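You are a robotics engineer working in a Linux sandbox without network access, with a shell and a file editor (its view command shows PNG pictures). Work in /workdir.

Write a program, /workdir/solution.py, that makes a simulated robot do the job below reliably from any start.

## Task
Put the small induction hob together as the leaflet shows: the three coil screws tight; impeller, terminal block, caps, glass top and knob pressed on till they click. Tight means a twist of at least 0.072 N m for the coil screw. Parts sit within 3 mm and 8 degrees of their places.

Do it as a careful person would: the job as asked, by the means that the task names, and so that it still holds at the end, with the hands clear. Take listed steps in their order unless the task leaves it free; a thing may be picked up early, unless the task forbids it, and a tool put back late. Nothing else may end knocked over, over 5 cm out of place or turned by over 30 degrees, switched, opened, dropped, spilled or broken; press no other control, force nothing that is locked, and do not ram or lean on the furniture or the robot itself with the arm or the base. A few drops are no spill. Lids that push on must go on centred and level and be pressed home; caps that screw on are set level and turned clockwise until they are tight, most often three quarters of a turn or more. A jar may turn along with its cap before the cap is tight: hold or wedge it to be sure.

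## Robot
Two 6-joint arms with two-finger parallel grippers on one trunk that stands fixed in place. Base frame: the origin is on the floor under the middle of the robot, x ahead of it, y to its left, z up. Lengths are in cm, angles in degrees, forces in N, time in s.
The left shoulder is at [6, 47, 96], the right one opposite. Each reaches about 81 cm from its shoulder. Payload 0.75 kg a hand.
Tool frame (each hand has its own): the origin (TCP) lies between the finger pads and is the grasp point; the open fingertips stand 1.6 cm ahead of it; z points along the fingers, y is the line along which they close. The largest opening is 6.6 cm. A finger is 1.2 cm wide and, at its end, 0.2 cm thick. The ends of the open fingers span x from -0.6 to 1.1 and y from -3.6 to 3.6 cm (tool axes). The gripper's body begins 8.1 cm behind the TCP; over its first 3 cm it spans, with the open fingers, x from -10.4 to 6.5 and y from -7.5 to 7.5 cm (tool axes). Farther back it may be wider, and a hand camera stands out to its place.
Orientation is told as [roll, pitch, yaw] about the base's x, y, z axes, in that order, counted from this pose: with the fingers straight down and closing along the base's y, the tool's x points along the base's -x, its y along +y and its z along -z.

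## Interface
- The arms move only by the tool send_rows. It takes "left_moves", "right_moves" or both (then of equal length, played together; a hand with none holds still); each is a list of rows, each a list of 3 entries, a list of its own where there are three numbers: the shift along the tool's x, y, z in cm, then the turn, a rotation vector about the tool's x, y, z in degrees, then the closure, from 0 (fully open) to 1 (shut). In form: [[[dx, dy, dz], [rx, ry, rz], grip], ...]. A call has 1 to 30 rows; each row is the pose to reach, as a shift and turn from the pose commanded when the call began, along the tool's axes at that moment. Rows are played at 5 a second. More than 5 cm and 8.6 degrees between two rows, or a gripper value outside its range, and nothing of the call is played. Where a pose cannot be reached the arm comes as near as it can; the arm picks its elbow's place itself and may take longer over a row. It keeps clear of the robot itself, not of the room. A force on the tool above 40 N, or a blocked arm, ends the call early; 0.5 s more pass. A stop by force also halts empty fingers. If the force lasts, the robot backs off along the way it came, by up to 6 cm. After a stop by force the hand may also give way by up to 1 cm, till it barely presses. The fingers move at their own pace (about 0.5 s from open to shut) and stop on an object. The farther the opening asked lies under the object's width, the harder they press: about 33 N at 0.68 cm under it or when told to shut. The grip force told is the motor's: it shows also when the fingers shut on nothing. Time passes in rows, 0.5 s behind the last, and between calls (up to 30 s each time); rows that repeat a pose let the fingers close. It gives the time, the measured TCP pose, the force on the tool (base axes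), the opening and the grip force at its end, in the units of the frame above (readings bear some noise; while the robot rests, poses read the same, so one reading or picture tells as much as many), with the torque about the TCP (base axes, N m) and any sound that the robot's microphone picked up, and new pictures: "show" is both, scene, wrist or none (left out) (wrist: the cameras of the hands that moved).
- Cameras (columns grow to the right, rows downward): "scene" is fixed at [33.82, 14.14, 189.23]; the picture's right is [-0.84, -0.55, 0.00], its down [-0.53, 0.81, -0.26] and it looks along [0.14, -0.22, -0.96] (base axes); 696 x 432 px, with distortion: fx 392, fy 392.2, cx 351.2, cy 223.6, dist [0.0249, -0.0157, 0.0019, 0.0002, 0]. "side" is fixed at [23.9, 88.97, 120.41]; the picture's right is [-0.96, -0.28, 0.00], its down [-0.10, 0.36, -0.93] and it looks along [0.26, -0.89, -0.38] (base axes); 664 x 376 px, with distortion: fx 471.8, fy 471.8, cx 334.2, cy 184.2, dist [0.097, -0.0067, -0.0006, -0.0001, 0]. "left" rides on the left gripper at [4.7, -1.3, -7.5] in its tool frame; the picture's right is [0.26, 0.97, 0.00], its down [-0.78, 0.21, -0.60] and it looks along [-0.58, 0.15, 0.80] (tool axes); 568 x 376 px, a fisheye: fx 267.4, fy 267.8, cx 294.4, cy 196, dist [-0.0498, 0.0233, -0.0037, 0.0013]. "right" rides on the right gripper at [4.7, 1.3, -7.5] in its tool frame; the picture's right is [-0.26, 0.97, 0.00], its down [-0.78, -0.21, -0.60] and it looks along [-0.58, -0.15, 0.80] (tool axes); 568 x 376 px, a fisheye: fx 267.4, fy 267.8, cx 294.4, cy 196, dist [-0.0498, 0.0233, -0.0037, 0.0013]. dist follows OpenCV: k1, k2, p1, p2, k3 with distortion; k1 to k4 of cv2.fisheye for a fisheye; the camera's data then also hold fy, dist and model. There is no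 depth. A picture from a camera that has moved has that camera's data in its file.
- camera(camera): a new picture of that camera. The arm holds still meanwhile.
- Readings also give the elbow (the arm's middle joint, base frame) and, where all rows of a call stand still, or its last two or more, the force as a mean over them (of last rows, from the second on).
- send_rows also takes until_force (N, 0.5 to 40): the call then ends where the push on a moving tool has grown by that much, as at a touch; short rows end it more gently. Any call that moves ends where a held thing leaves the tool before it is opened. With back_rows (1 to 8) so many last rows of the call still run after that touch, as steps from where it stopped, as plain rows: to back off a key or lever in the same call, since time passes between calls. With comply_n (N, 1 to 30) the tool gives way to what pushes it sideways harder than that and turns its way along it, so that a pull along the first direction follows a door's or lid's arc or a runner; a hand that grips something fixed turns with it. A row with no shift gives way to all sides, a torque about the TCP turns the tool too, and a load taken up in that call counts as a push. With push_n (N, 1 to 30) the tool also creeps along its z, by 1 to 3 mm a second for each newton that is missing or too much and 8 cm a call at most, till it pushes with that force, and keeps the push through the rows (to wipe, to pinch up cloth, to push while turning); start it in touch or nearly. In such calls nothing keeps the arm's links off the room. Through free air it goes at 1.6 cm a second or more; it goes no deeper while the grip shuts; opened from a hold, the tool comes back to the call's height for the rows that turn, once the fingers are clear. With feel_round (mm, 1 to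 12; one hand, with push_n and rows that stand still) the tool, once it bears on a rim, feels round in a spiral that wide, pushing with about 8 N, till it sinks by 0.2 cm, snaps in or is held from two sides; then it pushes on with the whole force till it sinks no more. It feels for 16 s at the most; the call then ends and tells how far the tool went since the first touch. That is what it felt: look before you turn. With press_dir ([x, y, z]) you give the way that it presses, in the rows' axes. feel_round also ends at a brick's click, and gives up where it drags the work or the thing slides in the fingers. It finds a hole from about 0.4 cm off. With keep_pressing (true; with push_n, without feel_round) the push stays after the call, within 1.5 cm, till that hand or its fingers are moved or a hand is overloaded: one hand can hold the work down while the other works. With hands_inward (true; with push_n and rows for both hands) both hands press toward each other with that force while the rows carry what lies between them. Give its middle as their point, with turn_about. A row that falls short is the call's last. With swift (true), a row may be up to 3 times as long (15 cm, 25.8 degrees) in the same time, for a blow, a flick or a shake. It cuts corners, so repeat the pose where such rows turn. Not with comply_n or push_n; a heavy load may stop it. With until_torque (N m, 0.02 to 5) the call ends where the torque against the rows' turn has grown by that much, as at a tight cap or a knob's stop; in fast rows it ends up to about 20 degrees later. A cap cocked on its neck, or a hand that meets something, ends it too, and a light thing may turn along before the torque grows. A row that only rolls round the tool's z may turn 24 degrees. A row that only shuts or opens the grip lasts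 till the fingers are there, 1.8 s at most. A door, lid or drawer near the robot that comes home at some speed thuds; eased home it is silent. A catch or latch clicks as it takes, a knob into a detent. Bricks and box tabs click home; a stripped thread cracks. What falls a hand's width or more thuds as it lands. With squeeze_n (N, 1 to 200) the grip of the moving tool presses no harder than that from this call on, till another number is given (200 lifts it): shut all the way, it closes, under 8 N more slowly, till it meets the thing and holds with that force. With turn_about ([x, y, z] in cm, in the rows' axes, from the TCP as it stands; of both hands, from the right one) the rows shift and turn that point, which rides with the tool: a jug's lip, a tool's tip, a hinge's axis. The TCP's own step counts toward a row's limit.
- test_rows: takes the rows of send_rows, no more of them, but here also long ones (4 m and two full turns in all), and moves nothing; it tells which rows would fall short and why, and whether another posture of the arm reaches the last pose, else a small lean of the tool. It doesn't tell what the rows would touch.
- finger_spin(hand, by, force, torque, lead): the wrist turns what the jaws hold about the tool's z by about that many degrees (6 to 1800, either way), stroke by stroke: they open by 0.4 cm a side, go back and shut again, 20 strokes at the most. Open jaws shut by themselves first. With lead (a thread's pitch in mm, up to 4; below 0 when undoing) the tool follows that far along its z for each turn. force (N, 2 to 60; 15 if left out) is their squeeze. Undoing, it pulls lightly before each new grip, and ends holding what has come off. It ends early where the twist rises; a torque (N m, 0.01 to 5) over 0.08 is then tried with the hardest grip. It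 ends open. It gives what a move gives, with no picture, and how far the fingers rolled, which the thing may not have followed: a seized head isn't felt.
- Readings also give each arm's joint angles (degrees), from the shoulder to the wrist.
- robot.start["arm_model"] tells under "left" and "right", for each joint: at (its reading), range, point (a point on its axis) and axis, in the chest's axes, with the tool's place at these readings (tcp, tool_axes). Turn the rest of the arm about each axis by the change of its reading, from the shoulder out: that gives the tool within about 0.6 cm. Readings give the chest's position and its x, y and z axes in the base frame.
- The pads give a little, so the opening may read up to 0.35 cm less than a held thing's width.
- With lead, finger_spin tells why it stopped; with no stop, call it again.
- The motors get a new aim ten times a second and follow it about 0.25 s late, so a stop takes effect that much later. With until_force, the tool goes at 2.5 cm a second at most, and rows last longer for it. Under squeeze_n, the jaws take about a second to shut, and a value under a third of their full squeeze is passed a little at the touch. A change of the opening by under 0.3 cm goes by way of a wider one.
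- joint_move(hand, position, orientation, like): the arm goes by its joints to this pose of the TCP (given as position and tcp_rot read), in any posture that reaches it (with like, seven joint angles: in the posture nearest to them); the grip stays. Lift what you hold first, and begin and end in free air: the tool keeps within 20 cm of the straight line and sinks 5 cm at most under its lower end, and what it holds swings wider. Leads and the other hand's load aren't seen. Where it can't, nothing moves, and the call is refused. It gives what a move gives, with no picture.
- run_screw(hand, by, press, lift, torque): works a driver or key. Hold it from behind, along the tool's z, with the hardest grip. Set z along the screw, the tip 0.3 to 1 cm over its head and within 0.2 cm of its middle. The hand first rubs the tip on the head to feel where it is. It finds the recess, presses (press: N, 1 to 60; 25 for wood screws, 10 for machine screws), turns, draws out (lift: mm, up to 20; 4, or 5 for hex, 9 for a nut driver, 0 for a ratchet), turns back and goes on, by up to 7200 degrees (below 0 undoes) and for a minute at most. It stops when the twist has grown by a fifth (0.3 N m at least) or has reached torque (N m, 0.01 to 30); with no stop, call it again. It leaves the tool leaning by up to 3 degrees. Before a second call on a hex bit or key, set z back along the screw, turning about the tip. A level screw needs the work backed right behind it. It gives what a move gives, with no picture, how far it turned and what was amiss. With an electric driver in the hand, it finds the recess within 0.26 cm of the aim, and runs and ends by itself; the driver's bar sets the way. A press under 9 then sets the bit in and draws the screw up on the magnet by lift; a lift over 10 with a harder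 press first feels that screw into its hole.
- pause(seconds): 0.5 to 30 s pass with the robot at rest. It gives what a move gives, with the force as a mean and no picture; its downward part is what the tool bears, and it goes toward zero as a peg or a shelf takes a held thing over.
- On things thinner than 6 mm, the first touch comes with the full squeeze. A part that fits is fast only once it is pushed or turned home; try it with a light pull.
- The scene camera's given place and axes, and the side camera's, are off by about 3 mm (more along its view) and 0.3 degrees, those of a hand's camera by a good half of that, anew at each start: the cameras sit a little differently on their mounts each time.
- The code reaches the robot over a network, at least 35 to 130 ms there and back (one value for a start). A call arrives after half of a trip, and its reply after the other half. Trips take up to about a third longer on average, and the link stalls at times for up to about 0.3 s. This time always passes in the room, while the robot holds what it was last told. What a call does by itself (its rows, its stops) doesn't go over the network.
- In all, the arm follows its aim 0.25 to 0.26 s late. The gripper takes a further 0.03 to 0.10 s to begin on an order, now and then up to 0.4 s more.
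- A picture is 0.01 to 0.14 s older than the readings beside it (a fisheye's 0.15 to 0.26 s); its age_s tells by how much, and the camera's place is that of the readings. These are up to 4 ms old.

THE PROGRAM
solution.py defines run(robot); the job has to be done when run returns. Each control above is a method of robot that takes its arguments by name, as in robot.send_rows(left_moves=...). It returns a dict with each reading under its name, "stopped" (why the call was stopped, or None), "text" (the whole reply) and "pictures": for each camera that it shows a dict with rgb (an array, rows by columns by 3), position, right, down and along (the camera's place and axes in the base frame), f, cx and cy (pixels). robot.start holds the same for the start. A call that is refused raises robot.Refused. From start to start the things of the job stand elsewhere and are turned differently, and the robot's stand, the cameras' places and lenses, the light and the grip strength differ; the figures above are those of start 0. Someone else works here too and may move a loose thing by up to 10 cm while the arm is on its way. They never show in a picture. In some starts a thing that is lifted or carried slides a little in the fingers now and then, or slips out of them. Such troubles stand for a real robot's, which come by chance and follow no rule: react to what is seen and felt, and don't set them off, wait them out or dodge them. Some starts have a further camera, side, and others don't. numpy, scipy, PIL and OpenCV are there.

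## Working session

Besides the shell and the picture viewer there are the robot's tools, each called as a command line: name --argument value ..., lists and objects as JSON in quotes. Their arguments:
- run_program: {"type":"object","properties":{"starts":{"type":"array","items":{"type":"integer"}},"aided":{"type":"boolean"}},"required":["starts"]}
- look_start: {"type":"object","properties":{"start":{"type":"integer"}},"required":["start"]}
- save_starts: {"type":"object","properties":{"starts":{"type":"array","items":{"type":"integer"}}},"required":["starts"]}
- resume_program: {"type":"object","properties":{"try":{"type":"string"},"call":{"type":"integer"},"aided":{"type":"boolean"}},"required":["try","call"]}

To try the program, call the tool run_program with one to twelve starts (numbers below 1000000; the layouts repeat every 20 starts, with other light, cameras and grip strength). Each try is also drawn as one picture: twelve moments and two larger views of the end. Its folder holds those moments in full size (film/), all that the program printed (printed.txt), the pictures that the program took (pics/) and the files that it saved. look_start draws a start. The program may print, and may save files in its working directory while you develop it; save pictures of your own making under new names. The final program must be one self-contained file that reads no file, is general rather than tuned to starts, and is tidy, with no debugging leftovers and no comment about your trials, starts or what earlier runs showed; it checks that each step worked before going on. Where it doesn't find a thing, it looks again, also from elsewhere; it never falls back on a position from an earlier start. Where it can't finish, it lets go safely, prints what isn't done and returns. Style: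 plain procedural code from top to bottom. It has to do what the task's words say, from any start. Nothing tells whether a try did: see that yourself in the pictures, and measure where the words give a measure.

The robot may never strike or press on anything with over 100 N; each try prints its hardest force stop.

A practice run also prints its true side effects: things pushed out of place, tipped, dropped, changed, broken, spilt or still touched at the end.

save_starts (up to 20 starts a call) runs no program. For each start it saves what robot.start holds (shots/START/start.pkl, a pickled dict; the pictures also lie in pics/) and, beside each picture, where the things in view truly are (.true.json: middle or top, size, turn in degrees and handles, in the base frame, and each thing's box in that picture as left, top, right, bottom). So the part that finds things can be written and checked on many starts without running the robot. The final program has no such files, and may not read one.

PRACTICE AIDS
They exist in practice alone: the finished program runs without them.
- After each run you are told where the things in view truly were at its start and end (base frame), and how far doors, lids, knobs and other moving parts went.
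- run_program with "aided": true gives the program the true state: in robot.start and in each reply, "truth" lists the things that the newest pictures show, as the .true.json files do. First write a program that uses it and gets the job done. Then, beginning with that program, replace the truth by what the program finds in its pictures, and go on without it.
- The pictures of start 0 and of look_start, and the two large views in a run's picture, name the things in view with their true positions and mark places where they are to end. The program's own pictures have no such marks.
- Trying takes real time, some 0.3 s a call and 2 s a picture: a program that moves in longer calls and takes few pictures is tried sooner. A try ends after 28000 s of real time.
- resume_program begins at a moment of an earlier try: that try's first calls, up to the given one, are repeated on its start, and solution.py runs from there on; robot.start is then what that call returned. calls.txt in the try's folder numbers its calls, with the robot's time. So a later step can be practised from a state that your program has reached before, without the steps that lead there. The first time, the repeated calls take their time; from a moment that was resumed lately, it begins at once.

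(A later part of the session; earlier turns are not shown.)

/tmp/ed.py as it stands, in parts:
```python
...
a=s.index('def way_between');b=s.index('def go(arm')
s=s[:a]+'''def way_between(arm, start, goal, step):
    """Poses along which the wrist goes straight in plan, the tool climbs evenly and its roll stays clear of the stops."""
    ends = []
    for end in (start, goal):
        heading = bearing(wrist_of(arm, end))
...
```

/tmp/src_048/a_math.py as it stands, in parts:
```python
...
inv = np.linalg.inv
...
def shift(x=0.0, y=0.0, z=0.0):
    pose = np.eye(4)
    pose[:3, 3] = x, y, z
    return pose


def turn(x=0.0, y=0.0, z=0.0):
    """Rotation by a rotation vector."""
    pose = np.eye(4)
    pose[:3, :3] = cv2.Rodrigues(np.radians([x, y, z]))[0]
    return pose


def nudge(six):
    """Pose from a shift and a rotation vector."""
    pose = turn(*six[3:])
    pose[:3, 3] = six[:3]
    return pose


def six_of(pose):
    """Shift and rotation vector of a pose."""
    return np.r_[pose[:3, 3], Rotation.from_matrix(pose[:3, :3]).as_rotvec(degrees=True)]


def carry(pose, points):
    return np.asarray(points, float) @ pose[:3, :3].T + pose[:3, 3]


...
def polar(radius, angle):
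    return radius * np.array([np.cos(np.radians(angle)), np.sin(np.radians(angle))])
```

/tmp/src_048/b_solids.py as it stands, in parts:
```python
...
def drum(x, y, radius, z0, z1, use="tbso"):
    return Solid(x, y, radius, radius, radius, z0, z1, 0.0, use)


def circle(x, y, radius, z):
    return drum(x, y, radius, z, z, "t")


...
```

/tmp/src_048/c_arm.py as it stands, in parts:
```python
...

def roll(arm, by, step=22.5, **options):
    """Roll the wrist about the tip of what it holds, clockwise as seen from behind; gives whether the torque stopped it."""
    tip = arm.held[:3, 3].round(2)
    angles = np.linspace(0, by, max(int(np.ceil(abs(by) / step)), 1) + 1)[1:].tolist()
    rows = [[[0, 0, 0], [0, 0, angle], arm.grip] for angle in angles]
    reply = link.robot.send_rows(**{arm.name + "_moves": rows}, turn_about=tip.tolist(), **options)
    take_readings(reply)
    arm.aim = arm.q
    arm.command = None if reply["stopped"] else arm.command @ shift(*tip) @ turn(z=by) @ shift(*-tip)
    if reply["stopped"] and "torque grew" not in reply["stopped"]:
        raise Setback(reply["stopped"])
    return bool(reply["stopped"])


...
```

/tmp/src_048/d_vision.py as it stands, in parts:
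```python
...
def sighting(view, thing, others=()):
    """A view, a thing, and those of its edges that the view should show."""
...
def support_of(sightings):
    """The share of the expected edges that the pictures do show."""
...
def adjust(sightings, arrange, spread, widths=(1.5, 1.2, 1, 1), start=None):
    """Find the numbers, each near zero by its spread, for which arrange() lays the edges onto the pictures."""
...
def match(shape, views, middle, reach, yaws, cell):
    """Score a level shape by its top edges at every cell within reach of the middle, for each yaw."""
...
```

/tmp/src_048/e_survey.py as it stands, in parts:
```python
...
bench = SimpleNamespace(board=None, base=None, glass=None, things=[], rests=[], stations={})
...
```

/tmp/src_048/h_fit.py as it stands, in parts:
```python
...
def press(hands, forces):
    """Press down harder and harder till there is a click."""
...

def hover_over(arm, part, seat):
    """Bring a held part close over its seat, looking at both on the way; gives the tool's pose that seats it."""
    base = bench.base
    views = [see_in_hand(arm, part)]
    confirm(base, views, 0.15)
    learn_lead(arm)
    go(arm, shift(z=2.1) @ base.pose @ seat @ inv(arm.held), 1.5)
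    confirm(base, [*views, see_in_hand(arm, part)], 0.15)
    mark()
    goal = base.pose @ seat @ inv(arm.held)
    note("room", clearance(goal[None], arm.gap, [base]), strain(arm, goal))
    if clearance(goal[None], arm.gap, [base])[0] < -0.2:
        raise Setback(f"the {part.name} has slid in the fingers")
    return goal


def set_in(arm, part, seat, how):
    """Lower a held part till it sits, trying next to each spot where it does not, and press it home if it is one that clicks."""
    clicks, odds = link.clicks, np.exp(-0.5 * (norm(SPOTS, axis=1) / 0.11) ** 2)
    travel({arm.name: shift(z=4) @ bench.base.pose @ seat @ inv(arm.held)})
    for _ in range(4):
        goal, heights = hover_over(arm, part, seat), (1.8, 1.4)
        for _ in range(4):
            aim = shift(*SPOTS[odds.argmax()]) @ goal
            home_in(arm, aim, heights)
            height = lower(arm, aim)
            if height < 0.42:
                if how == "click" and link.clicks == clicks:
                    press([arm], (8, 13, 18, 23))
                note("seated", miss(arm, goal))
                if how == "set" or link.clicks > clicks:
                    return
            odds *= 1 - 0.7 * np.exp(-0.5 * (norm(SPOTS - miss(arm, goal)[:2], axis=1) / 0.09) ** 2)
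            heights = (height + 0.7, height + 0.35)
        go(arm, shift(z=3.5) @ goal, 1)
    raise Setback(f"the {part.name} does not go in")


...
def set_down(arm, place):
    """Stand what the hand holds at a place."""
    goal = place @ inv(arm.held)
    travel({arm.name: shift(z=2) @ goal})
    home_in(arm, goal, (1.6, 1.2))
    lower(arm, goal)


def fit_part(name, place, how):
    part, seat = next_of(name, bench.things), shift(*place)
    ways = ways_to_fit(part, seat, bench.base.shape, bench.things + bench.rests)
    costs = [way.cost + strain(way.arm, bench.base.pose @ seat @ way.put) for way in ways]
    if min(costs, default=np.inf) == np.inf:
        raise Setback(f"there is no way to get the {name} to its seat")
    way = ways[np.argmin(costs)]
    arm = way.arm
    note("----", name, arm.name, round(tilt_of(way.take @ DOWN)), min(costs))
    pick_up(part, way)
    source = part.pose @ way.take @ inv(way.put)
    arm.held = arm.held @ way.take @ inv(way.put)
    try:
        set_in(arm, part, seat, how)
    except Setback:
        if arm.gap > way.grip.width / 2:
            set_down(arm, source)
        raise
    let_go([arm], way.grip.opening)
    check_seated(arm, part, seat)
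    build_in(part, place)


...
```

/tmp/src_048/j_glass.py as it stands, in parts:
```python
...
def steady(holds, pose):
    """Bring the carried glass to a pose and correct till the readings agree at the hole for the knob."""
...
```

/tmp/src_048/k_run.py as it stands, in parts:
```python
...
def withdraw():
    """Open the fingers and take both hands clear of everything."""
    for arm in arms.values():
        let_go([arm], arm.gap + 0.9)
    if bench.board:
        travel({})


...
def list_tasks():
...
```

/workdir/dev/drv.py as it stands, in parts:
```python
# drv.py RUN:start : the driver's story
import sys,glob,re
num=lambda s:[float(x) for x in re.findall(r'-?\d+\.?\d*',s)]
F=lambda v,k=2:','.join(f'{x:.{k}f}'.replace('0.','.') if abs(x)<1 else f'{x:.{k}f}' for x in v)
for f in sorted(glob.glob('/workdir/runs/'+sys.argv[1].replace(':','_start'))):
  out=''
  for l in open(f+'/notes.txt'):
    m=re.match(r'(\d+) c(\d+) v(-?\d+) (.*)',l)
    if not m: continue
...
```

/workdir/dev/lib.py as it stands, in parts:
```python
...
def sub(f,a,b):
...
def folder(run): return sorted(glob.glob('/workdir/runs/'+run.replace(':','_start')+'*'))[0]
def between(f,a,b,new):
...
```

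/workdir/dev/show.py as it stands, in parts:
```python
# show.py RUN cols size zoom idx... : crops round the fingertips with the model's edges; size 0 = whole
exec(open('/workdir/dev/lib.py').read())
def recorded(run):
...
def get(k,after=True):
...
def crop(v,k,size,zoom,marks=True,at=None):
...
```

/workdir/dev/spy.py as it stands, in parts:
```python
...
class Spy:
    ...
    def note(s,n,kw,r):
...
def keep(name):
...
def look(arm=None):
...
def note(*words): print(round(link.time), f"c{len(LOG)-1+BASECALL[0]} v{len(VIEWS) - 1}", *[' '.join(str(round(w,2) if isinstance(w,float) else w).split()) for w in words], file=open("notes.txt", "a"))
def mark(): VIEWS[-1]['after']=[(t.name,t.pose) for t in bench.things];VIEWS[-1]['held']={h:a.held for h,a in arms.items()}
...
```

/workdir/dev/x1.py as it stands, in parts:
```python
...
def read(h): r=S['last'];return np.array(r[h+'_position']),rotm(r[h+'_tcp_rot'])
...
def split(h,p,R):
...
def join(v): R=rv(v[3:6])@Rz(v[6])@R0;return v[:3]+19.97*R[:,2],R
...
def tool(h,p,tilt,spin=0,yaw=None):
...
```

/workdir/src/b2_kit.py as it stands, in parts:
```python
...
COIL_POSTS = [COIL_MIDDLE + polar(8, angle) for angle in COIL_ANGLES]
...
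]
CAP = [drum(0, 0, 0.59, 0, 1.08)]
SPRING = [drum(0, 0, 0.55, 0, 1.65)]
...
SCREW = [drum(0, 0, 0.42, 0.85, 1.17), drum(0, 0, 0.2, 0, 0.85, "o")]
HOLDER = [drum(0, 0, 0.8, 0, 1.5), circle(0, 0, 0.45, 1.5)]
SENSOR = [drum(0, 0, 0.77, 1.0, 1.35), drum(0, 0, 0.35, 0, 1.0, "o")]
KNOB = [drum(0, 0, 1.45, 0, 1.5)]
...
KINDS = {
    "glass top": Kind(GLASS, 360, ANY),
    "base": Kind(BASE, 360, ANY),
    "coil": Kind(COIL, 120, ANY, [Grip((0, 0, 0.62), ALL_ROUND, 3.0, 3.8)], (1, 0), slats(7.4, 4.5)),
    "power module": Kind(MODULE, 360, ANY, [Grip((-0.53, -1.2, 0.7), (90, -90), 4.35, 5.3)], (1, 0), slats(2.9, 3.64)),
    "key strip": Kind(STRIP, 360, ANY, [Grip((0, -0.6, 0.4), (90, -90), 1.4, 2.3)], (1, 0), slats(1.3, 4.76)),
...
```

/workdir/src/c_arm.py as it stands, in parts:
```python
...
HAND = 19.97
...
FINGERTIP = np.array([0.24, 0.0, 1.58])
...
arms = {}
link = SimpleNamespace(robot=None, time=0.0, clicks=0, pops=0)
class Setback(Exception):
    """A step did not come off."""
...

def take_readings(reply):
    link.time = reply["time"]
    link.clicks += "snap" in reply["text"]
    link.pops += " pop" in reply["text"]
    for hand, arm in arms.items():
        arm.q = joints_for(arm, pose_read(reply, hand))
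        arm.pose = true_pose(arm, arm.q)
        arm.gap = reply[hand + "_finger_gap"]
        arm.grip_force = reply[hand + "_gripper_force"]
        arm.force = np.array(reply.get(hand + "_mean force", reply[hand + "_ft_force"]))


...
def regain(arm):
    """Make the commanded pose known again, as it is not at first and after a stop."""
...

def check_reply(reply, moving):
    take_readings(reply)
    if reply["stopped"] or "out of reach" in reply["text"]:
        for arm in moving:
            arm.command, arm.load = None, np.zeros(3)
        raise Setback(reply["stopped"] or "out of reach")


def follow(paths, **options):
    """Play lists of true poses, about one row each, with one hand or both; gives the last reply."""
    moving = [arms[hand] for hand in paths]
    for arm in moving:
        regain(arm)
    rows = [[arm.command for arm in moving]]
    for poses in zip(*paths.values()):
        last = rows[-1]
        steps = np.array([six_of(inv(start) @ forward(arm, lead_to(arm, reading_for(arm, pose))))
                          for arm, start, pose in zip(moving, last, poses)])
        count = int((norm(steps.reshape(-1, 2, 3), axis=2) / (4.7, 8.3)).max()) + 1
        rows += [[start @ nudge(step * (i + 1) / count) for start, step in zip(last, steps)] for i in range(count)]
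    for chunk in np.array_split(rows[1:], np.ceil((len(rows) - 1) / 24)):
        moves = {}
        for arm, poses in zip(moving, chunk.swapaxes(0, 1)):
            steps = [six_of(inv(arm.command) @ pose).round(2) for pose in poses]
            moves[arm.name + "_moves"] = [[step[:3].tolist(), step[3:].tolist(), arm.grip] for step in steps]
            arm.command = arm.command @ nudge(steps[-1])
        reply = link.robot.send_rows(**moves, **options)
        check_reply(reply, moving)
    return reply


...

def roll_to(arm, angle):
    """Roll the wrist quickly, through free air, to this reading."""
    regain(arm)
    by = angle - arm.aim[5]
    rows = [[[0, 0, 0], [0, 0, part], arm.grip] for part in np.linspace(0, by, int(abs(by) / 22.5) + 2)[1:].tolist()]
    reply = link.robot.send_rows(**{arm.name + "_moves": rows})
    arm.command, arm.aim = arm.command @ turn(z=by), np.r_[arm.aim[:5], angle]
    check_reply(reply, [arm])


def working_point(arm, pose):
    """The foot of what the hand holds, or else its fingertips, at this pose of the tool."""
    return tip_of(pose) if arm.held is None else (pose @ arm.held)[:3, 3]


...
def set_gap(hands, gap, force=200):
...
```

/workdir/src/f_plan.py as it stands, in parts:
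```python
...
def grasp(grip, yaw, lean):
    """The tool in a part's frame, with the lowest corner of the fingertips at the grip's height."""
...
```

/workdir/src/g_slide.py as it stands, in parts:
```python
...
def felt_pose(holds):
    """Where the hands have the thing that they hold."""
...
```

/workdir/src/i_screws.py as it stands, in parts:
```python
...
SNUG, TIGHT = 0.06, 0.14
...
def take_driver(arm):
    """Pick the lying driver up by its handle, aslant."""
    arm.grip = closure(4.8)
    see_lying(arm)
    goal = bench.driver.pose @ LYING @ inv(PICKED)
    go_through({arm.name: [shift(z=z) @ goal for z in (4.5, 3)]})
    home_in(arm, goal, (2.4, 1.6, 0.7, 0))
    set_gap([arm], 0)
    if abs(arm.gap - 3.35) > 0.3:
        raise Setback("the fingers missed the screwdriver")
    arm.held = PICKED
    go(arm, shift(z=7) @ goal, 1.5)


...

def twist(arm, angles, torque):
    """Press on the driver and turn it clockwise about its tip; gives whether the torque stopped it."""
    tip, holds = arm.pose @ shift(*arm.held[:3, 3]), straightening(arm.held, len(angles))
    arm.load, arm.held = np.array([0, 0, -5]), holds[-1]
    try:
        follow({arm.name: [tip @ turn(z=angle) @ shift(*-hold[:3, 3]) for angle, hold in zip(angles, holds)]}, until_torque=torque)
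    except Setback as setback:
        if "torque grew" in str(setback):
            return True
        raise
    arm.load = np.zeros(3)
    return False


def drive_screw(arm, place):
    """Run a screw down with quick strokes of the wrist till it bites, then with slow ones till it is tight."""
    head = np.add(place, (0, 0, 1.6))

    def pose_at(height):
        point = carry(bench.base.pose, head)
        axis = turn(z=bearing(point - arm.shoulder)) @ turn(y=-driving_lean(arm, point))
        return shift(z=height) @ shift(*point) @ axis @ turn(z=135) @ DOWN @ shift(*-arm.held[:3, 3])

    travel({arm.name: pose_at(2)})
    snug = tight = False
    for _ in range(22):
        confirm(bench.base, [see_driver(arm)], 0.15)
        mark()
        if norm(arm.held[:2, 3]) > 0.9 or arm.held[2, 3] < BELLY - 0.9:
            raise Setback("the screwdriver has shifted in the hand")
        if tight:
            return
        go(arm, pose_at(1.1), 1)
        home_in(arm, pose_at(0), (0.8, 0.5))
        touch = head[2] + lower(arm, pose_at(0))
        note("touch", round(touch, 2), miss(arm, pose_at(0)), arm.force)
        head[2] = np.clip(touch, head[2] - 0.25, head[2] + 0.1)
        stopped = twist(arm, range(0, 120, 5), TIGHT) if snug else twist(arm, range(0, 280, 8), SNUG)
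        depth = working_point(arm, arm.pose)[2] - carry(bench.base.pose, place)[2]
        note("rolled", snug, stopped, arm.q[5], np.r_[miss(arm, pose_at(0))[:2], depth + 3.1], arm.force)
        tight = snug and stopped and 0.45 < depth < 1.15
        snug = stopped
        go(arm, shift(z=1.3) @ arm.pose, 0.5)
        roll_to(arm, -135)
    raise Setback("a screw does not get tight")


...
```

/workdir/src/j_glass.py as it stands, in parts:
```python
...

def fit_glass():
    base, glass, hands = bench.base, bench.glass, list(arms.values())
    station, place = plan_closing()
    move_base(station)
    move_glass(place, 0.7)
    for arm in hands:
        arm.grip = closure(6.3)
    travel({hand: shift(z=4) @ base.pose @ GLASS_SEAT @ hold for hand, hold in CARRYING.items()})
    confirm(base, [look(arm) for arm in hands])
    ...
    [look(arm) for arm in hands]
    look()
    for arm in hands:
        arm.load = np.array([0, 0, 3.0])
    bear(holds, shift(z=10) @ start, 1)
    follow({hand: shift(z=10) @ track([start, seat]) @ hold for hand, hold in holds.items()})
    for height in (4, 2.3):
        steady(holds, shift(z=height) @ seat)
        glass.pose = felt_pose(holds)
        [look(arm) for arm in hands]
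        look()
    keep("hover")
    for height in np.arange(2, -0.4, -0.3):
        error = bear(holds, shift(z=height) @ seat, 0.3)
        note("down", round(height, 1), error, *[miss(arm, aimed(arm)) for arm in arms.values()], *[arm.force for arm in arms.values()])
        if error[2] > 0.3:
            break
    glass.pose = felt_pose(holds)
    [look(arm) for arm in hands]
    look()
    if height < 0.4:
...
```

View /tmp/a.png

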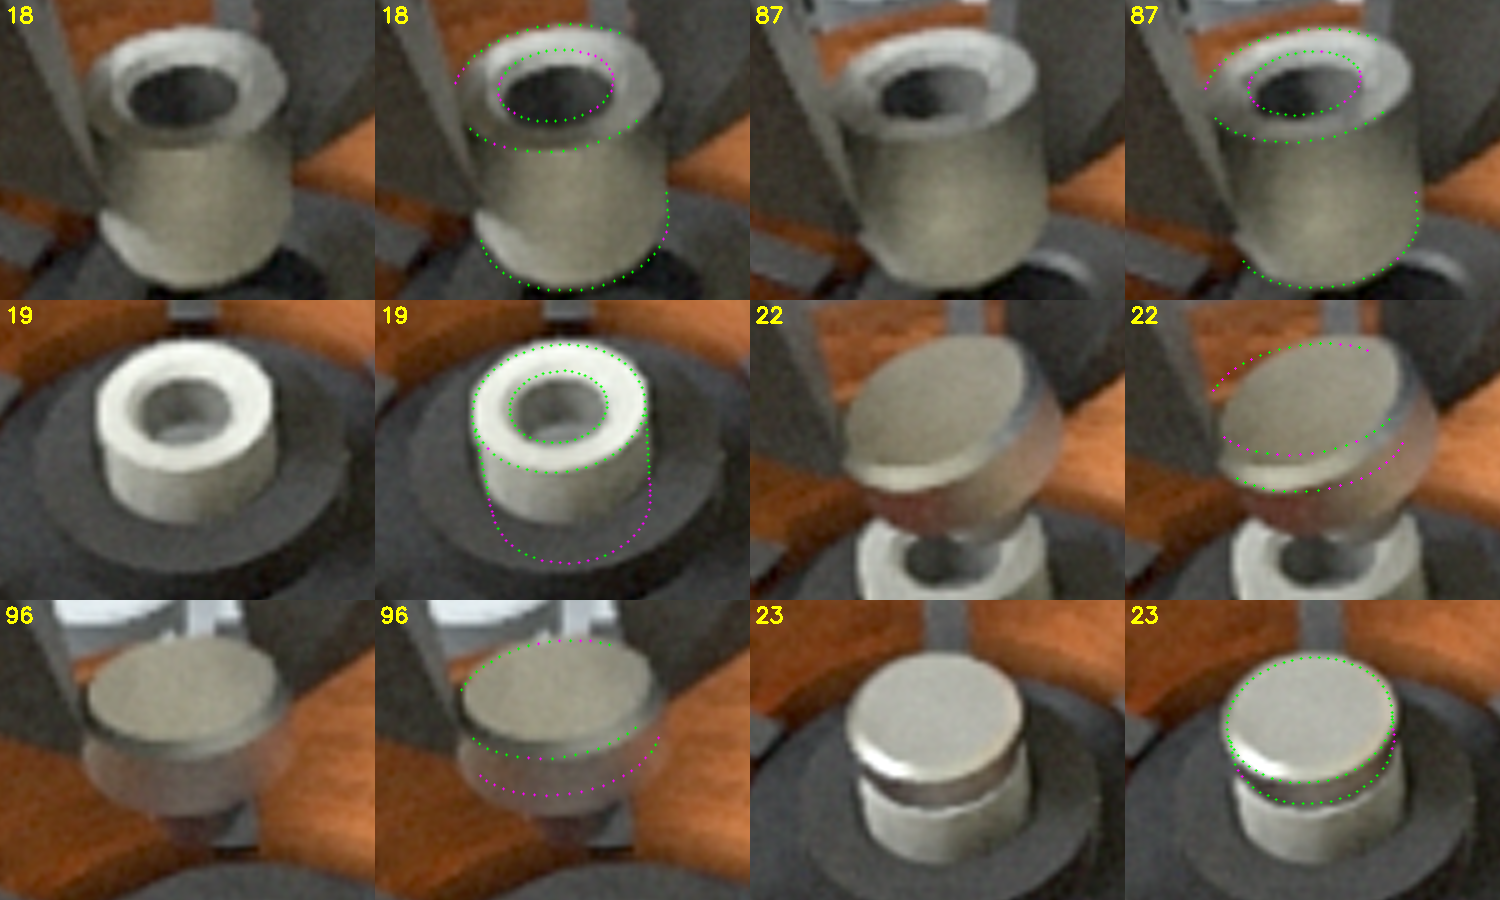

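```bash
cd /workdir && cat > /tmp/t.py <<'E'
exec(open('/workdir/dev/show.py').read())
import re,collections
num=lambda s:[float(x) for x in re.findall(r'-?\d+\.?\d*',s)]
R=collections.defaultdict(list);C=collections.defaultdict(list)
for f in sorted(glob.glob('/workdir/runs/048*/notes.txt')):
    for l in open(f):
        m=re.match(r'(\d+) c(\d+) v(-?\d+) (.*)',l)
        if not m: continue
        s=m[4]
        if s.startswith('----'): name=' '.join(s.split()[1:-3]);seated=False;low=[]
        if s.startswith('lowered') : low.append(num(s)[3])
        if s.startswith('seated') and not seated: R[name].append('/'.join(f'{100*x:.0f}' for x in low));seated=True
        if s.startswith('refit') and seated: C[name].append(num(s))
for k,v in R.items(): c=np.array(C[k]);print(k,*v,'\n    check min',c[:,0].min(),'mean',c[:,1:].mean(0),'max',abs(c[:,1:]).max(0))
def tryfit(run,k,n,shape,pose=None):
    recorded(run);v=get(k);t=[t for t in bench.things if t.name==n][0];t.shape=shape
    held=inv(v.tool.pose)@t.pose;pivot=shift(*FINGERTIP-(0,0,.4))
    def arrange(x): t.pose=v.tool.pose@pivot@nudge(x)@inv(pivot)@held
    x=adjust([sighting(v,t)],arrange,(0.5, 0.03, 0.4, 0.3 , 6, 0.01));print(run,k,round(support_of([sighting(v,t)]),2),x[[0,2,4]],six_of(inv(v.tool.pose)@t.pose)[[0,2]],end=' | ')
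for sh in ([drum(0,0,.79,.12,1.5),circle(0,0,.39,1.4)],[drum(0,0,.78,.08,1.5),circle(0,0,.39,1.4)],[drum(0,0,.78,.08,1.5),circle(0,0,.4,1.43)],[drum(0,0,.77,.05,1.5),circle(0,0,.38,1.4)]):
    tryfit('049',18,'sensor holder',sh);tryfit('051',87,'sensor holder',sh);print()
for l in (25,30): print(inv(grasp(KINDS['sensor holder'].grips[0],0,l))[:3,3],inv(grasp(KINDS['heat sensor'].grips[0],0,l))[:3,3])
for sh in ([drum(0,0,.8,.82,1.28,'bso'),drum(0,0,.7,1.28,1.4,'to')],[drum(0,0,.8,.82,1.28),drum(0,0,.69,1.28,1.4,'to')]): tryfit('051',96,'heat sensor',sh);print()
E
python /tmp/t.py
```

```text
terminal block 7 8 6 6 9 8 5 8 
    check min 0.84 mean [-0.03  0.01  0.07  0.25 -0.39 -0.16] max [0.04 0.03 0.09 0.46 0.58 0.34]
fan frame 1 -7 4 9 6 11 1 8 
    check min 0.72 mean [-0.02  0.04 -0.01  0.66 -0.79  0.2 ] max [0.03 0.07 0.06 0.96 0.93 1.19]
air baffle 11 7 14 146/146/145/29 4 8 131/16 6 
    check min 0.91 mean [ 0.01  0.02 -0.02 -0.14 -0.27  0.  ] max [0.03 0.03 0.05 0.44 0.61 0.31]
impeller -2 -5 -2 10 3 -1 -5 -4 
    check min 0.81 mean [-0.04  0.01 -0.09 -0.32 -0.61  0.  ] max [0.06 0.02 0.14 0.48 1.13 0.  ]
power module 12 7 -0 5 13 4 -3 16 
    check min 0.67 mean [0.01 0.07 0.01 0.8  0.44 0.09] max [0.05 0.11 0.03 1.05 0.69 0.31]
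key strip 13 7 11 5 8 9 4 6 
    check min 0.85 mean [ 0.05 -0.03  0.08 -0.01 -0.24  0.08] max [0.05 0.07 0.11 0.2  0.43 0.17]
cap 65/22 15 32 -3 20 14 28 6 -4 17 10 34 1 16 19 23 18 2 9 21 9 18 11 15 -9 6 16 26 8 65/23 17 17 26 16 
    check min 0.79 mean [-0.01  0.02  0.03 -0.18 -0.18  0.  ] max [0.05 0.11 0.07 0.6  0.55 0.  ]
spring -4 -6 -7 -7 -11 -18 -5 -5 10 -5 -4 -0 -24 -5 -12 -3 
    check min 0.7 mean [ 0.01 -0.04  0.02  0.26 -0.16  0.  ] max [0.05 0.09 0.07 1.15 0.72 0.  ]
coil -4 28 -6 23 -4 -2 20 -3 
    check min 0.76 mean [-0.04 -0.03  0.1   0.11 -0.14  0.13] max [0.09 0.1  0.29 2.12 0.77 0.42]
screw -10 -4 -1 -2 -1 -2 -6 -4 5 4 -14 -11 -21 8 10 5 -8 -8 0 
    check min 0.19 mean [0.   0.   0.   0.07 0.04 0.  ] max [0.11 0.03 0.06 0.4  0.93 0.  ]
049 18 0.83 [ 0.03 -0.03  1.14] [0.79 2.52] | 051 87 0.81 [ 0.17 -0.31  2.05] [0.71 2.33] | 
049 18 0.84 [ 0.02 -0.    0.32] [0.75 2.55] | 051 87 0.81 [ 0.14 -0.25  1.19] [0.65 2.4 ] | 
049 18 0.84 [ 0.02 -0.    0.32] [0.75 2.55] | 051 87 0.81 [ 0.14 -0.25  1.19] [0.65 2.4 ] | 
049 18 0.84 [ 0.02 -0.01 -0.42] [0.74 2.55] | 051 87 0.81 [ 0.13 -0.23  0.48] [0.63 2.42] | 
[0.97 0.   2.43] [1.01 0.   2.52]
[1.06 0.   2.4 ] [1.11 0.   2.48]
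051 96 0.79 [ 0.08 -0.24  1.46] [1.43 2.2 ] | 
051 96 0.77 [ 0.08 -0.28  0.47] [1.41 2.18] | 
```

```bash
cd /workdir && grep -n 'refit screw\|SETBACK' runs/048_start19/notes.txt | head; tail -n 6 runs/039_start6/printed.txt | cut -c1-250; ls runs/039_start6 runs/039_start6/film; python - <<'E'
exec(open('/workdir/dev/show.py').read())
recorded('048:19')
import re
ks=[int(re.search(r' v(\d+)',l)[1]) for l in open(folder('048:19')+'/notes.txt') if 'refit screw' in l];print(ks)
ims=[]
for k in (ks[1]-1,ks[1]):
    v=get(k);ims+=[crop(v,k,80,4,m,at=carry(bench.base.pose,(*COIL_POSTS[1],5))) for m in (0,1)]
f=cv2.imread('/workdir/runs/039_start6/film.png')[600:]
cv2.imwrite('/tmp/a.png',np.vstack([np.hstack(ims),f]))
E
```

```text
255:905 c558 v84 SETBACK the cap is not where it was
331:1189 c737 v115 refit screw 0.69 [ 0.03 0.04 -0. 0. -0. -0. ]
342:1227 c768 v118 refit screw 0.19 [ 0.11 0. 0.06 0.03 0.93 -0. ]
343:1227 c768 v118 SETBACK the screw does not sit right
353:1303 c805 v131 refit screw 0.77 [ 0.01 -0.02 -0. 0. -0. 0. ]
393:1472 c962 v139 SETBACK the screw does not go in
403:1549 c999 v152 refit screw 0.7 [ 0.04 0. -0. -0. -0. 0. ]
426:1645 c1087 v157 SETBACK the screw is not seen in the hand
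436:1724 c1124 v170 refit screw 0.39 [ 0.08 -0.39 -0. 0. 0. 0. ]
437:1724 c1124 v170 SETBACK the screw is not where it was
    follow({hand: path[1:] for hand, path in paths.items()})
    ~~~~~~^^^^^^^^^^^^^^^^^^^^^^^^^^^^^^^^^^^^^^^^^^^^^^^^^^
  File "solution.py", line 479, in follow
    raise Setback(reply["stopped"] or "out of reach")
<run_path>.Setback: stopped in row 7 (right hand): the held thing left the tool; the commanded pose is now the measured one

runs/039_start6:
calls.txt
film
film.png
log.pkl
notes.txt
pics
printed.txt
solution.py
state_survey.pkl
views.pkl

runs/039_start6/film:
00_0s.png
01_10s.png
02_24s.png
03_36s.png
04_53s.png
05_65s.png
06_84s.png
07_101s.png
08_147s.png
09_164s.png
10_187s.png
11_198s.png
[115, 118, 131, 152, 170]
```

View /tmp/a.png

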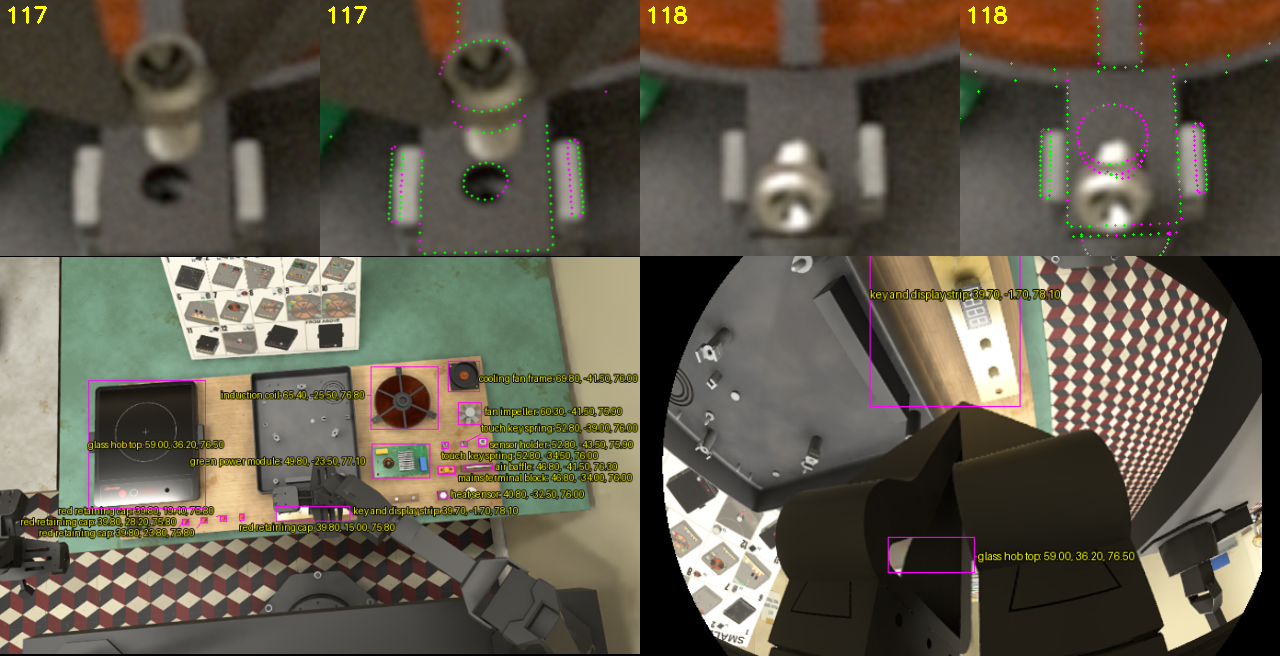

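```bash
cd /workdir && sed -n 328,342p runs/048_start19/notes.txt | cut -c1-150; for f in runs/048_start*/notes.txt; do awk '/---- screw/{p=1;l=$7} /---- [^s]/{p=0} p&&/in hand/{h=$7" "$8" "$9" "$10} p&&/lowered/{print l,$5,$6,$7,$8,$9,$10,$11,$12,$13;p=0}' $f; done
```

```text
1183 c735 v114 refit coil 0.77 [-0.07 0.02 0.05 -0.42 -0.24 -0.21]
1183 c735 v114 STATE t15 22:58:37 cpu 102
1183 c735 v114 ---- screw right 14 1.03
1189 c737 v115 refit screw 0.69 [ 0.03 0.04 -0. 0. -0. -0. ]
1194 c742 v115 at grasp [ 0.01 0.04 -0.01] [-1.6 -1.1 2. ]
1196 c743 v115 closed [ 0.02 0.07 -0.01] 0.8
1203 c746 v116 in hand 0.56 [ 0.07 0. 0.02 -0. 0.11 0. ] far 0.04 [ 0.03 -0. 0.11 -0. 1.66 0. ]
1203 c746 v116 confirm base 0.76 [-0.04 0. -0.05 0.04 0.16 -0.08]
1206 c748 v117 in hand 0.55 [-0. -0. 0.01 -0. 0.12 -0. ] far 0.03 [-0.04 -0. 0.1 0. 2.28 -0. ]
1206 c748 v117 confirm base 0.74 [ 0. -0.01 -0.04 -0. 0.22 0.03]
1206 c748 v117 room [0.24] 0.4361018287768971
1220 c763 v117 lowered 2.6 [ 0.01 0. -0.02] [-0.7 -0.5 10.2]
1220 c763 v117 seated [ 0.01 0. -0.02]
1227 c768 v118 confirm base 0.76 [ 0.02 -0.01 -0.05 0.03 0.16 0.11]
1227 c768 v118 refit screw 0.19 [ 0.11 0. 0.06 0.03 0.93 -0. ]
14 3.32 [ 0.04 0.02 -0.1 ] [-7.8 -7.9 6.6]
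8 0.95 [-0.05 0.02 -0.04] [-5.6 -3.8 8.3]  
14 1.67 [ 0.02 0.06 -0.01] [-8.8 -9.8 6.4] 
14 2.6 [ 0.01 0. -0.02] [-0.7 -0.5 10.2] 
14 2.94 [0.11 0.13 0.5 ] [-6.7 -6.5 6.6] 
14 4.62 [0.08 0.13 0.51] [-4. -4.1 5.4]  
14 1.17 [-0.06 -0.06 -0.01] [-6.8 -7.5 7.4]  
8 1.59 [-0.01 0.03 -0.02] [-4.5 -4.1 6.7]  
14 0.92 [-0.03 -0.03 -0.06] [-6. -7.8 9.4]  
14 3.43 [ 0.04 -0.01 -0.04] [-8.2 -9.1 6.2] 
8 2.94 [0.05 0.03 0.05] [-2. -1.2 9.5]  
14 4.46 [0.03 0.03 0.04] [-6.8 -7.2 9.4]  
14 2.46 [ 0.04 0.04 -0.14] [-9.5 -9.1 7.7] 
14 4.62 [ 0.05 0. -0.11] [-6.8 -4.4 7.1] 
14 2.69 [ 0.03 0.08 -0.21] [-0.2 -0.8 6. ]
14 1.86 [-0.05 -0.06 0.08] [-4.9 -5.2 7.2]  
8 2.46 [-0.05 -0.05 0.1 ] [-9.6 -6.2 7.4] 
14 1.03 [-0.08 -0.08 0.05] [-11.7 -13.1 6.9]  
14 2.54 [ 0.04 0.01 -0.08] [ -8.9 -10.4 5.9]
8 2.8 [-0. 0.04 -0.08] [-11.3 -6.1 6.1]  
14 4.19 [0.06 0.07 0. ] [0.4 0.5 5.6] 
```

```bash
cd /workdir && cat > /tmp/e.py <<'E'
exec(open('/workdir/dev/lib.py').read())
between('c_arm.py','def roll_to(','def working_point','''def roll(arm, by, step=22.5, **options):
    """Roll the wrist alone, clockwise as seen from behind; gives whether the torque stopped it."""
    regain(arm)
    rows = [[[0, 0, 0], [0, 0, angle], arm.grip] for angle in np.linspace(0, by, int(abs(by) / step) + 2)[1:].tolist()]
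    reply = link.robot.send_rows(**{arm.name + "_moves": rows}, **options)
    take_readings(reply)
    arm.aim, arm.command = arm.q, None if reply["stopped"] else arm.command @ turn(z=by)
    if reply["stopped"] and "torque grew" not in reply["stopped"]:
        raise Setback(reply["stopped"])
    return bool(reply["stopped"])


''')
between('c_arm.py','def check_reply(','def follow(','')
sub('c_arm.py','''        check_reply(reply, moving)
''','''        take_readings(reply)
        if reply["stopped"] or "out of reach" in reply["text"]:
            for arm in moving:
                arm.command, arm.load = None, np.zeros(3)
            raise Setback(reply["stopped"] or "out of reach")
''')
between('i_screws.py','def twist(','def drive_screw','')
sub('i_screws.py','twist(arm, range(0, 120, 5), TIGHT) if snug else twist(arm, range(0, 280, 8), SNUG)','roll(arm, 130, 4.5, until_torque=TIGHT) if snug else roll(arm, 275, until_torque=SNUG)')
sub('i_screws.py','roll_to(arm, -135)','roll(arm, -135 - arm.q[5])')
sub('i_screws.py','0.45 < depth < 1.15','0.45 < depth < 1.3')
sub('i_screws.py','range(22)','range(16)')
sub('b2_kit.py','HOLDER = [drum(0, 0, 0.8, 0, 1.5), circle(0, 0, 0.45, 1.5)]','HOLDER = [drum(0, 0, 0.79, 0.12, 1.5), circle(0, 0, 0.39, 1.48)]')
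sub('b2_kit.py','SENSOR = [drum(0, 0, 0.77, 1.0, 1.35), drum(0, 0, 0.35, 0, 1.0, "o")]','SENSOR = [drum(0, 0, 0.7, 1.28, 1.4, "to"), drum(0, 0, 0.8, 0.82, 1.28), drum(0, 0, 0.35, 0, 0.82, "o")]')
sub('b2_kit.py','CAP = [drum(0, 0, 0.59, 0, 1.08)]','CAP = [drum(0, 0, 0.6, 0, 1.08)]')
sub('h_fit.py','''    set_gap([arm], 0)
    note("closed"''','''    set_gap([arm], 0, 6)
    note("soft", arm.gap, arm.grip_force)
    set_gap([arm], 0)
    note("closed"''')
sub('h_fit.py','def hover_over','''def jiggle(arm):
    """Shake the wrist a little while the hand bears down, so that its part drops the last bit."""
    wrist, arm.load = arm.pose @ shift(z=-HAND), np.array([0, 0, -4])
    sways = [(*polar(0.3, angle), 1.5 * np.sin(np.radians(angle * 2 / 3))) for angle in range(0, 1080, 70)]
    follow({arm.name: [wrist @ turn(*sway) @ shift(z=HAND) for sway in [*sways, (0, 0, 0)]]})
    arm.load = np.zeros(3)


def hover_over''')
sub('h_fit.py','''                    press([arm], (8, 13, 18, 23))
''','''                    press([arm], (8, 13, 18, 23))
                if how == "set":
                    jiggle(arm)
''')
sub('h_fit.py','''        if arm.gap > way.grip.width / 2:
            set_down(arm, source)''','''        if arm.gap > way.grip.width / 2:
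            set_down(arm, source)
        part.pose = source''')
sub('j_glass.py','def fit_glass','''def see_over_base(holds):
    """The holds, corrected by how both cameras see the carried glass over the base."""
    base, glass, felt = bench.base, bench.glass, felt_pose(holds)
    views = [look(arm) for arm in arms.values()]
    cameras = [view.pose for view in views]

    def arrange(numbers):
        glass.pose = felt @ nudge(numbers[:6])
        for view, camera, error in zip(views, cameras, numbers[6:].reshape(2, 6)):
            view.pose = camera @ nudge(error)

    arrange(np.zeros(18))
    sightings = [sighting(view, thing, (base, glass)) for view in views for thing in (base, glass)]
    numbers = adjust(sightings, arrange, [0.2] * 3 + [0.6] * 3 + [0.12, 0.12, 0.12, 0.3, 0.3, 0.3] * 2)
    note("over base", *[round(support_of([entry]), 2) for entry in sightings], numbers)
    mark()
    if support_of(sightings) < 0.35:
        raise Setback("the glass top is not seen over the base")
    return {hand: inv(glass.pose) @ arm.pose for hand, arm in arms.items()}


def fit_glass''')
sub('j_glass.py','''        glass.pose = felt_pose(holds)
        [look(arm) for arm in hands]
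        look()
    keep("hover")''','''        holds = see_over_base(holds)
    steady(holds, shift(z=2.1) @ seat)
    bench.holds = holds
    keep("hover")''')
sub('j_glass.py','''    for height in np.arange(2, -0.4, -0.3):''','''    for height in np.arange(1.8, -0.5, -0.3):''')
sub('j_glass.py','''    glass.pose = felt_pose(holds)
    [look(arm) for arm in hands]
    look()
    if height < 0.4:''','''    see_over_base(holds)
    look()
    if height < 0.4:''')
E
python /tmp/e.py
cat > dev/x8.py <<'E'
RESUME=['/workdir/runs/048_start%d/state_t18.pkl'%s for s in (15,20,22,23,24,25)];FIRST=18;LAST=24
def main():
    skip=False
    for i,t in enumerate(list_tasks()):
        if FIRST<=i<=LAST and not (skip and i<=20):
            try: t[1](*t[2:])
            except Setback as e:
                print(i,'SETBACK',e);note('SETBACK',e);withdraw();skip=True
            keep(f't{i+1}')
E
./mk.sh x8
```

```text
2119 solution.py
```

resume_program --try "048_start15" --call 822 --aided true

```text
start 15: the program ran to its end; ended at 2006 s after 526 calls; force stops 0; side effects: none; picture: runs/052_start15/film.png
truly, at the start (base frame, cm): cooling fan frame middle [69.8, -41.5, 76.0], turned -90.0 degrees; green power module middle [49.8, -23.5, 77.1], turned -90.0 degrees; key and display strip middle [39.8, -1.5, 78.1], turned -90.0 degrees; touch key spring middle [52.8, -34.5, 76.0], turned -90.0 degrees; touch key spring middle [52.8, -39.0, 76.0], turned -90.0 degrees; air baffle middle [46.8, -41.5, 76.3], turned -90.0 degrees; induction coil middle [65.4, -25.5, 76.8], turned -90.0 degrees; sensor holder middle [52.8, -43.5, 75.9], turned -90.0 degrees; heat sensor middle [40.8, -32.5, 76.0], turned -90.0 degrees; fan impeller middle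 [60.3, -41.5, 75.9], turned -90.0 degrees; red retaining cap middle [39.8, 15.0, 75.8], turned -90.0 degrees; red retaining cap middle [39.8, 19.4, 75.8], turned -90.0 degrees; red retaining cap middle [39.8, 23.8, 75.8], turned -90.0 degrees; red retaining cap middle [39.8, 28.2, 75.8], turned -90.0 degrees; mains terminal block middle [46.8, -34.0, 76.0], turned -90.0 degrees; coil screw middle [40.8, -17.5, 75.8], turned -90.0 degrees
truly, at the end (base frame, cm): cooling fan frame middle [67.0, -13.2, 77.2], turned -87.0 degrees; green power module middle [62.4, -2.1, 77.6], turned -87.0 degrees; key and display strip middle [45.6, -6.8, 81.1], turned -87.0 degrees; touch key spring middle [45.3, -1.4, 80.2], turned -144.0 degrees; touch key spring middle [45.5, -4.0, 80.2], turned -146.0 degrees; air baffle middle [60.3, -13.5, 77.5], turned -87.0 degrees; induction coil middle [60.9, -6.0, 79.4], turned -87.0 degrees; sensor holder middle [59.9, -6.0, 79.9], turned -130.0 degrees; heat sensor middle [59.9, -5.9, 80.6], turned -161.0 degrees; fan impeller middle [67.0, -13.2, 77.9], turned 48.0 degrees; red retaining cap middle [45.2, 0.9, 80.0], turned -72.0 degrees; red retaining cap middle [45.9, -14.5, 80.0], turned -119.0 degrees; red retaining cap middle [59.2, 3.4, 77.5], turned -167.0 degrees; mains terminal block middle [69.2, 1.4, 77.3], turned -87.0 degrees; coil screw middle [55.5, 0.7, 79.4], turned -173.0 degrees; coil screw middle [56.2, -13.2, 79.4], turned 31.0 degrees
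18 SETBACK a screw does not get tight
24 SETBACK the glass does not get to its place
```

```bash
cd /workdir; python dev/drv.py 052:15; sed -n '/STATE t21/,$p' runs/052_start15/notes.txt | grep -v ' slide \|confirm base\|room'  | cut -c1-170 | head -90
```

```text
== start15 
1325 c866 v4 ly.80 | v5 d.71 -.4,-.2,7.7 b-.3 | v6 d.66 -.3,-.2,7.5 b-.2 T4.87 .0,-.0 F7 RFF141 -.2,.1,4.7 F7 | v7 d.57 -.2,-.1,7.5 b-.3 T4.76 .1,-.1 F5 RFF142 -.9,-.3,4.1 F0 | v8 d.62 -.3,-.2,7.6 b-.3 T4.68 .1,-.1 F6 RFF141 -.8,-.2,4.0 F1 | v9 d.64 -.3,-.2,7.7 b-.3 T4.61 .1,-.0 F8 RFT76 -1.2,-.5,4.2 F2 | v10 d.63 .5,-.1,7.5 b-.3 T4.62 .1,.0 F6 RTF-2 -.4,.4,4.5 F3 | v11 d.69 -.2,-.2,7.6 b-.3 T4.64 .1,-.0 F9 RFT94 -.8,.0,4.3 F3 | v12 d.63 .2,-.2,7.6 b-.3 T4.49 .1,.1 F6 RTF-3 -.1,.1,4.4 F4 | v13 d.70 -.1,-.2,7.7 b-.3 T4.48 .0,.0 F8 RFF141 -.7,-.2,3.9 F1 | v14 d.69 -.3,-.2,7.6 b-.3 T3.71 -.1,-.3 F6 RFF141 -.6,-.4,3.7 F9 | v15 d.66 -.3,-.2,7.6 b-.3 T4.48 .1,-.0 F8 RFF142 -.8,-.3,3.9 F1 | v16 d.66 -.3,-.3,7.6 b-.3 T4.60 .1,-.1 F8 RFF141 -.8,-.2,4.0 F4 | v17 d.66 -.3,-.3,7.6 b-.3 T4.50 .1,-.0 F6 RFF141 -.8,-.1,3.9 F0 | v18 d.64 -.4,-.3,7.6 b-.3 T4.50 -.1,.1 F7 RFF141 -.4,.3,4.2 F8 | v19 d.59 -.1,-.1,7.5 b-.2 T4.36 -.1,-.0 F8 RFF142 .0,-.0,4.2 F8 | v20 d.61 -.2,.0,7.4 b-.2 T4.53 -.0,.0 F7 RFF141 -.3,-.1,4.3 F6 | v21 d.63 -.1,-.1,7.4 b-.3 T4.24 -.0,.0 F6 RFF142 -.1,-.0,4.2 F7
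1648 c1094 v22 ly.75 X:a screw does not get tight [t19 c1104] [t22 c1179] [t23 c1213]
1827 c1216 v35 ly.76
1857 c1241 v36 ly.78 [t24 c1241] X:the glass does not get to its pl [t25 c1348]
```

```bash
cd /workdir && sed -n '/STATE t19/,/STATE t23/p' runs/052_start15/notes.txt | grep -v ' slide \|confirm base\|room'  | cut -c1-130 ; sed -n '/confirm glass/,$p' runs/052_start15/notes.txt | cut -c1-130
```

```text
1663 c1104 v22 STATE t19 00:53:32 cpu 8
1722 c1145 v26 ---- sensor holder right 25 2.87
1732 c1148 v27 refit sensor holder 0.79 [-0.02 -0.01 -0. 0. -0. 0. ]
1738 c1155 v27 at grasp [-0.05 -0.06 -0.01] [ 0.6 0.5 -3.6]
1740 c1156 v27 soft 1.55 7.1
1741 c1157 v27 closed [ 0.1 -0.06 0.16] 1.49
1750 c1161 v28 in hand 0.7 [-0.16 0.02 0.02 -0.04 -0.27 0. ] far 0.01 [-0.22 0.01 0.15 -0.04 -0.37 0. ]
1752 c1163 v29 in hand 0.75 [-0.01 0. 0.02 -0.03 -0.3 0. ] far 0.0 [-0.02 -0. 0.05 -0.03 -1.23 0. ]
1760 c1173 v29 lowered 2.72 [ 0.07 0.05 -0.1 ] [-9.3 -9. 7.4]
1764 c1174 v29 seated [ 0.08 0.07 -0.12]
1769 c1179 v30 refit sensor holder 0.84 [-0. 0.02 0.06 -0.72 -0.49 0. ]
1769 c1179 v30 STATE t22 00:56:36 cpu 11
1769 c1179 v30 ---- heat sensor right 25 2.82
1775 c1181 v31 refit heat sensor 0.74 [ 0.11 0.17 0. 0. -0. -0. ]
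1782 c1189 v31 at grasp [-0.01 0.02 0.25] [-19.4 -10.9 28.3]
1788 c1190 v31 soft 1.8 8.0
1789 c1191 v31 closed [-0. 0.14 0.24] 1.43
1797 c1194 v32 in hand 0.68 [-0.36 -0.01 -0.09 0. -0.48 -0. ] far 0.01 [-0.28 0. -0.26 -0. -0.84 0. ]
1799 c1196 v33 in hand 0.77 [ 0.01 -0. -0.04 0.01 -0.52 -0. ] far 0.04 [ 0.08 0.01 -0.17 0.01 -0.77 -0. ]
1808 c1207 v33 lowered 2.5 [ 0.04 0.07 -0.07] [-0.2 0.8 6.7]
1812 c1208 v33 seated [ 0.02 0.15 -0.1 ]
1817 c1213 v34 refit heat sensor 0.89 [ 0.04 0.04 0.04 -0.53 -0.06 -0. ]
1817 c1213 v34 STATE t23 00:57:26 cpu 12
1921 c1283 v41 confirm glass top 0.69 [-0.07 0.16 0.04 -0.02 0.11 0.46]
1927 c1287 v41 slide [58.26 35.26 -0.55] [57.18 34.34 -5.11] [-0.03 -1.03 -0.05] [-1.45 -1.16]
1928 c1288 v41 slide [55.84 32.91 -6.54] [55.2 32.94 -9.79] [ 0.1 -0.12 -0.05] [-1.49 -1.6 ]
1930 c1289 v41 slide [ 54. 31.59 -11.01] [ 53.22 31.55 -14.48] [-0.01 -0.27 -0.08] [-1.58 -1.3 ]
1931 c1290 v41 slide [ 51.62 30.04 -17.27] [ 51.24 30.15 -19.16] [ 0.03 -0.05 -0.07] [-1.58 -1.52]
1932 c1291 v41 slide [ 49.46 28.55 -22.53] [ 49.26 28.75 -23.84] [ 0.07 0.07 -0.06] [-1.53 -1.64]
1933 c1292 v41 slide [ 47.55 27.33 -26.99] [ 47.28 27.35 -28.52] [ 0.03 -0.15 -0.08] [-1.47 -1.64]
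1934 c1293 v41 slide [ 45.85 25.83 -31.32] [ 45.3 25.96 -33.2 ] [-0.2 -0.12 -0.07] [-1.38 -1.78]
1935 c1294 v41 slide [ 44.75 24.71 -33.25] [ 43.98 25.03 -36.32] [-0.21 -0.12 -0.08] [-1.6 -1.63]
1943 c1300 v42 confirm glass top 0.65 [ 0.22 0.02 0.05 -0.01 0.08 1.69]
1948 c1304 v42 slide [ 44.72 24.63 -32.44] [ 43.98 25.03 -36.32] [-0.04 -0.16 -0.03] [-0.88 0.5 ]
1956 c1310 v43 confirm glass top 0.66 [ 0.03 -0.03 0.04 -0.01 0.09 0.45]
1962 c1314 v43 slide [ 44.68 24.62 -32.38] [ 43.98 25.03 -36.32] [ 0.02 -0.16 -0.01] [-0.77 0.49]
1970 c1320 v44 confirm glass top 0.64 [ 0. 0.01 0.05 -0.01 0.11 0.27]
1975 c1324 v44 slide [ 44.78 24.64 -32.99] [ 43.98 25.03 -36.32] [-0.19 -0.1 -0.02] [-0.74 0.47]
1983 c1330 v45 confirm glass top 0.67 [-0.01 0.01 0.06 -0.01 0.12 0.22]
1988 c1334 v45 slide [ 44.76 24.64 -32.77] [ 43.98 25.03 -36.32] [-0.14 -0.12 0. ] [-0.99 0.58]
1993 c1338 v45 SETBACK the glass does not get to its place
2006 c1348 v45 STATE t25 01:01:20 cpu 15
```

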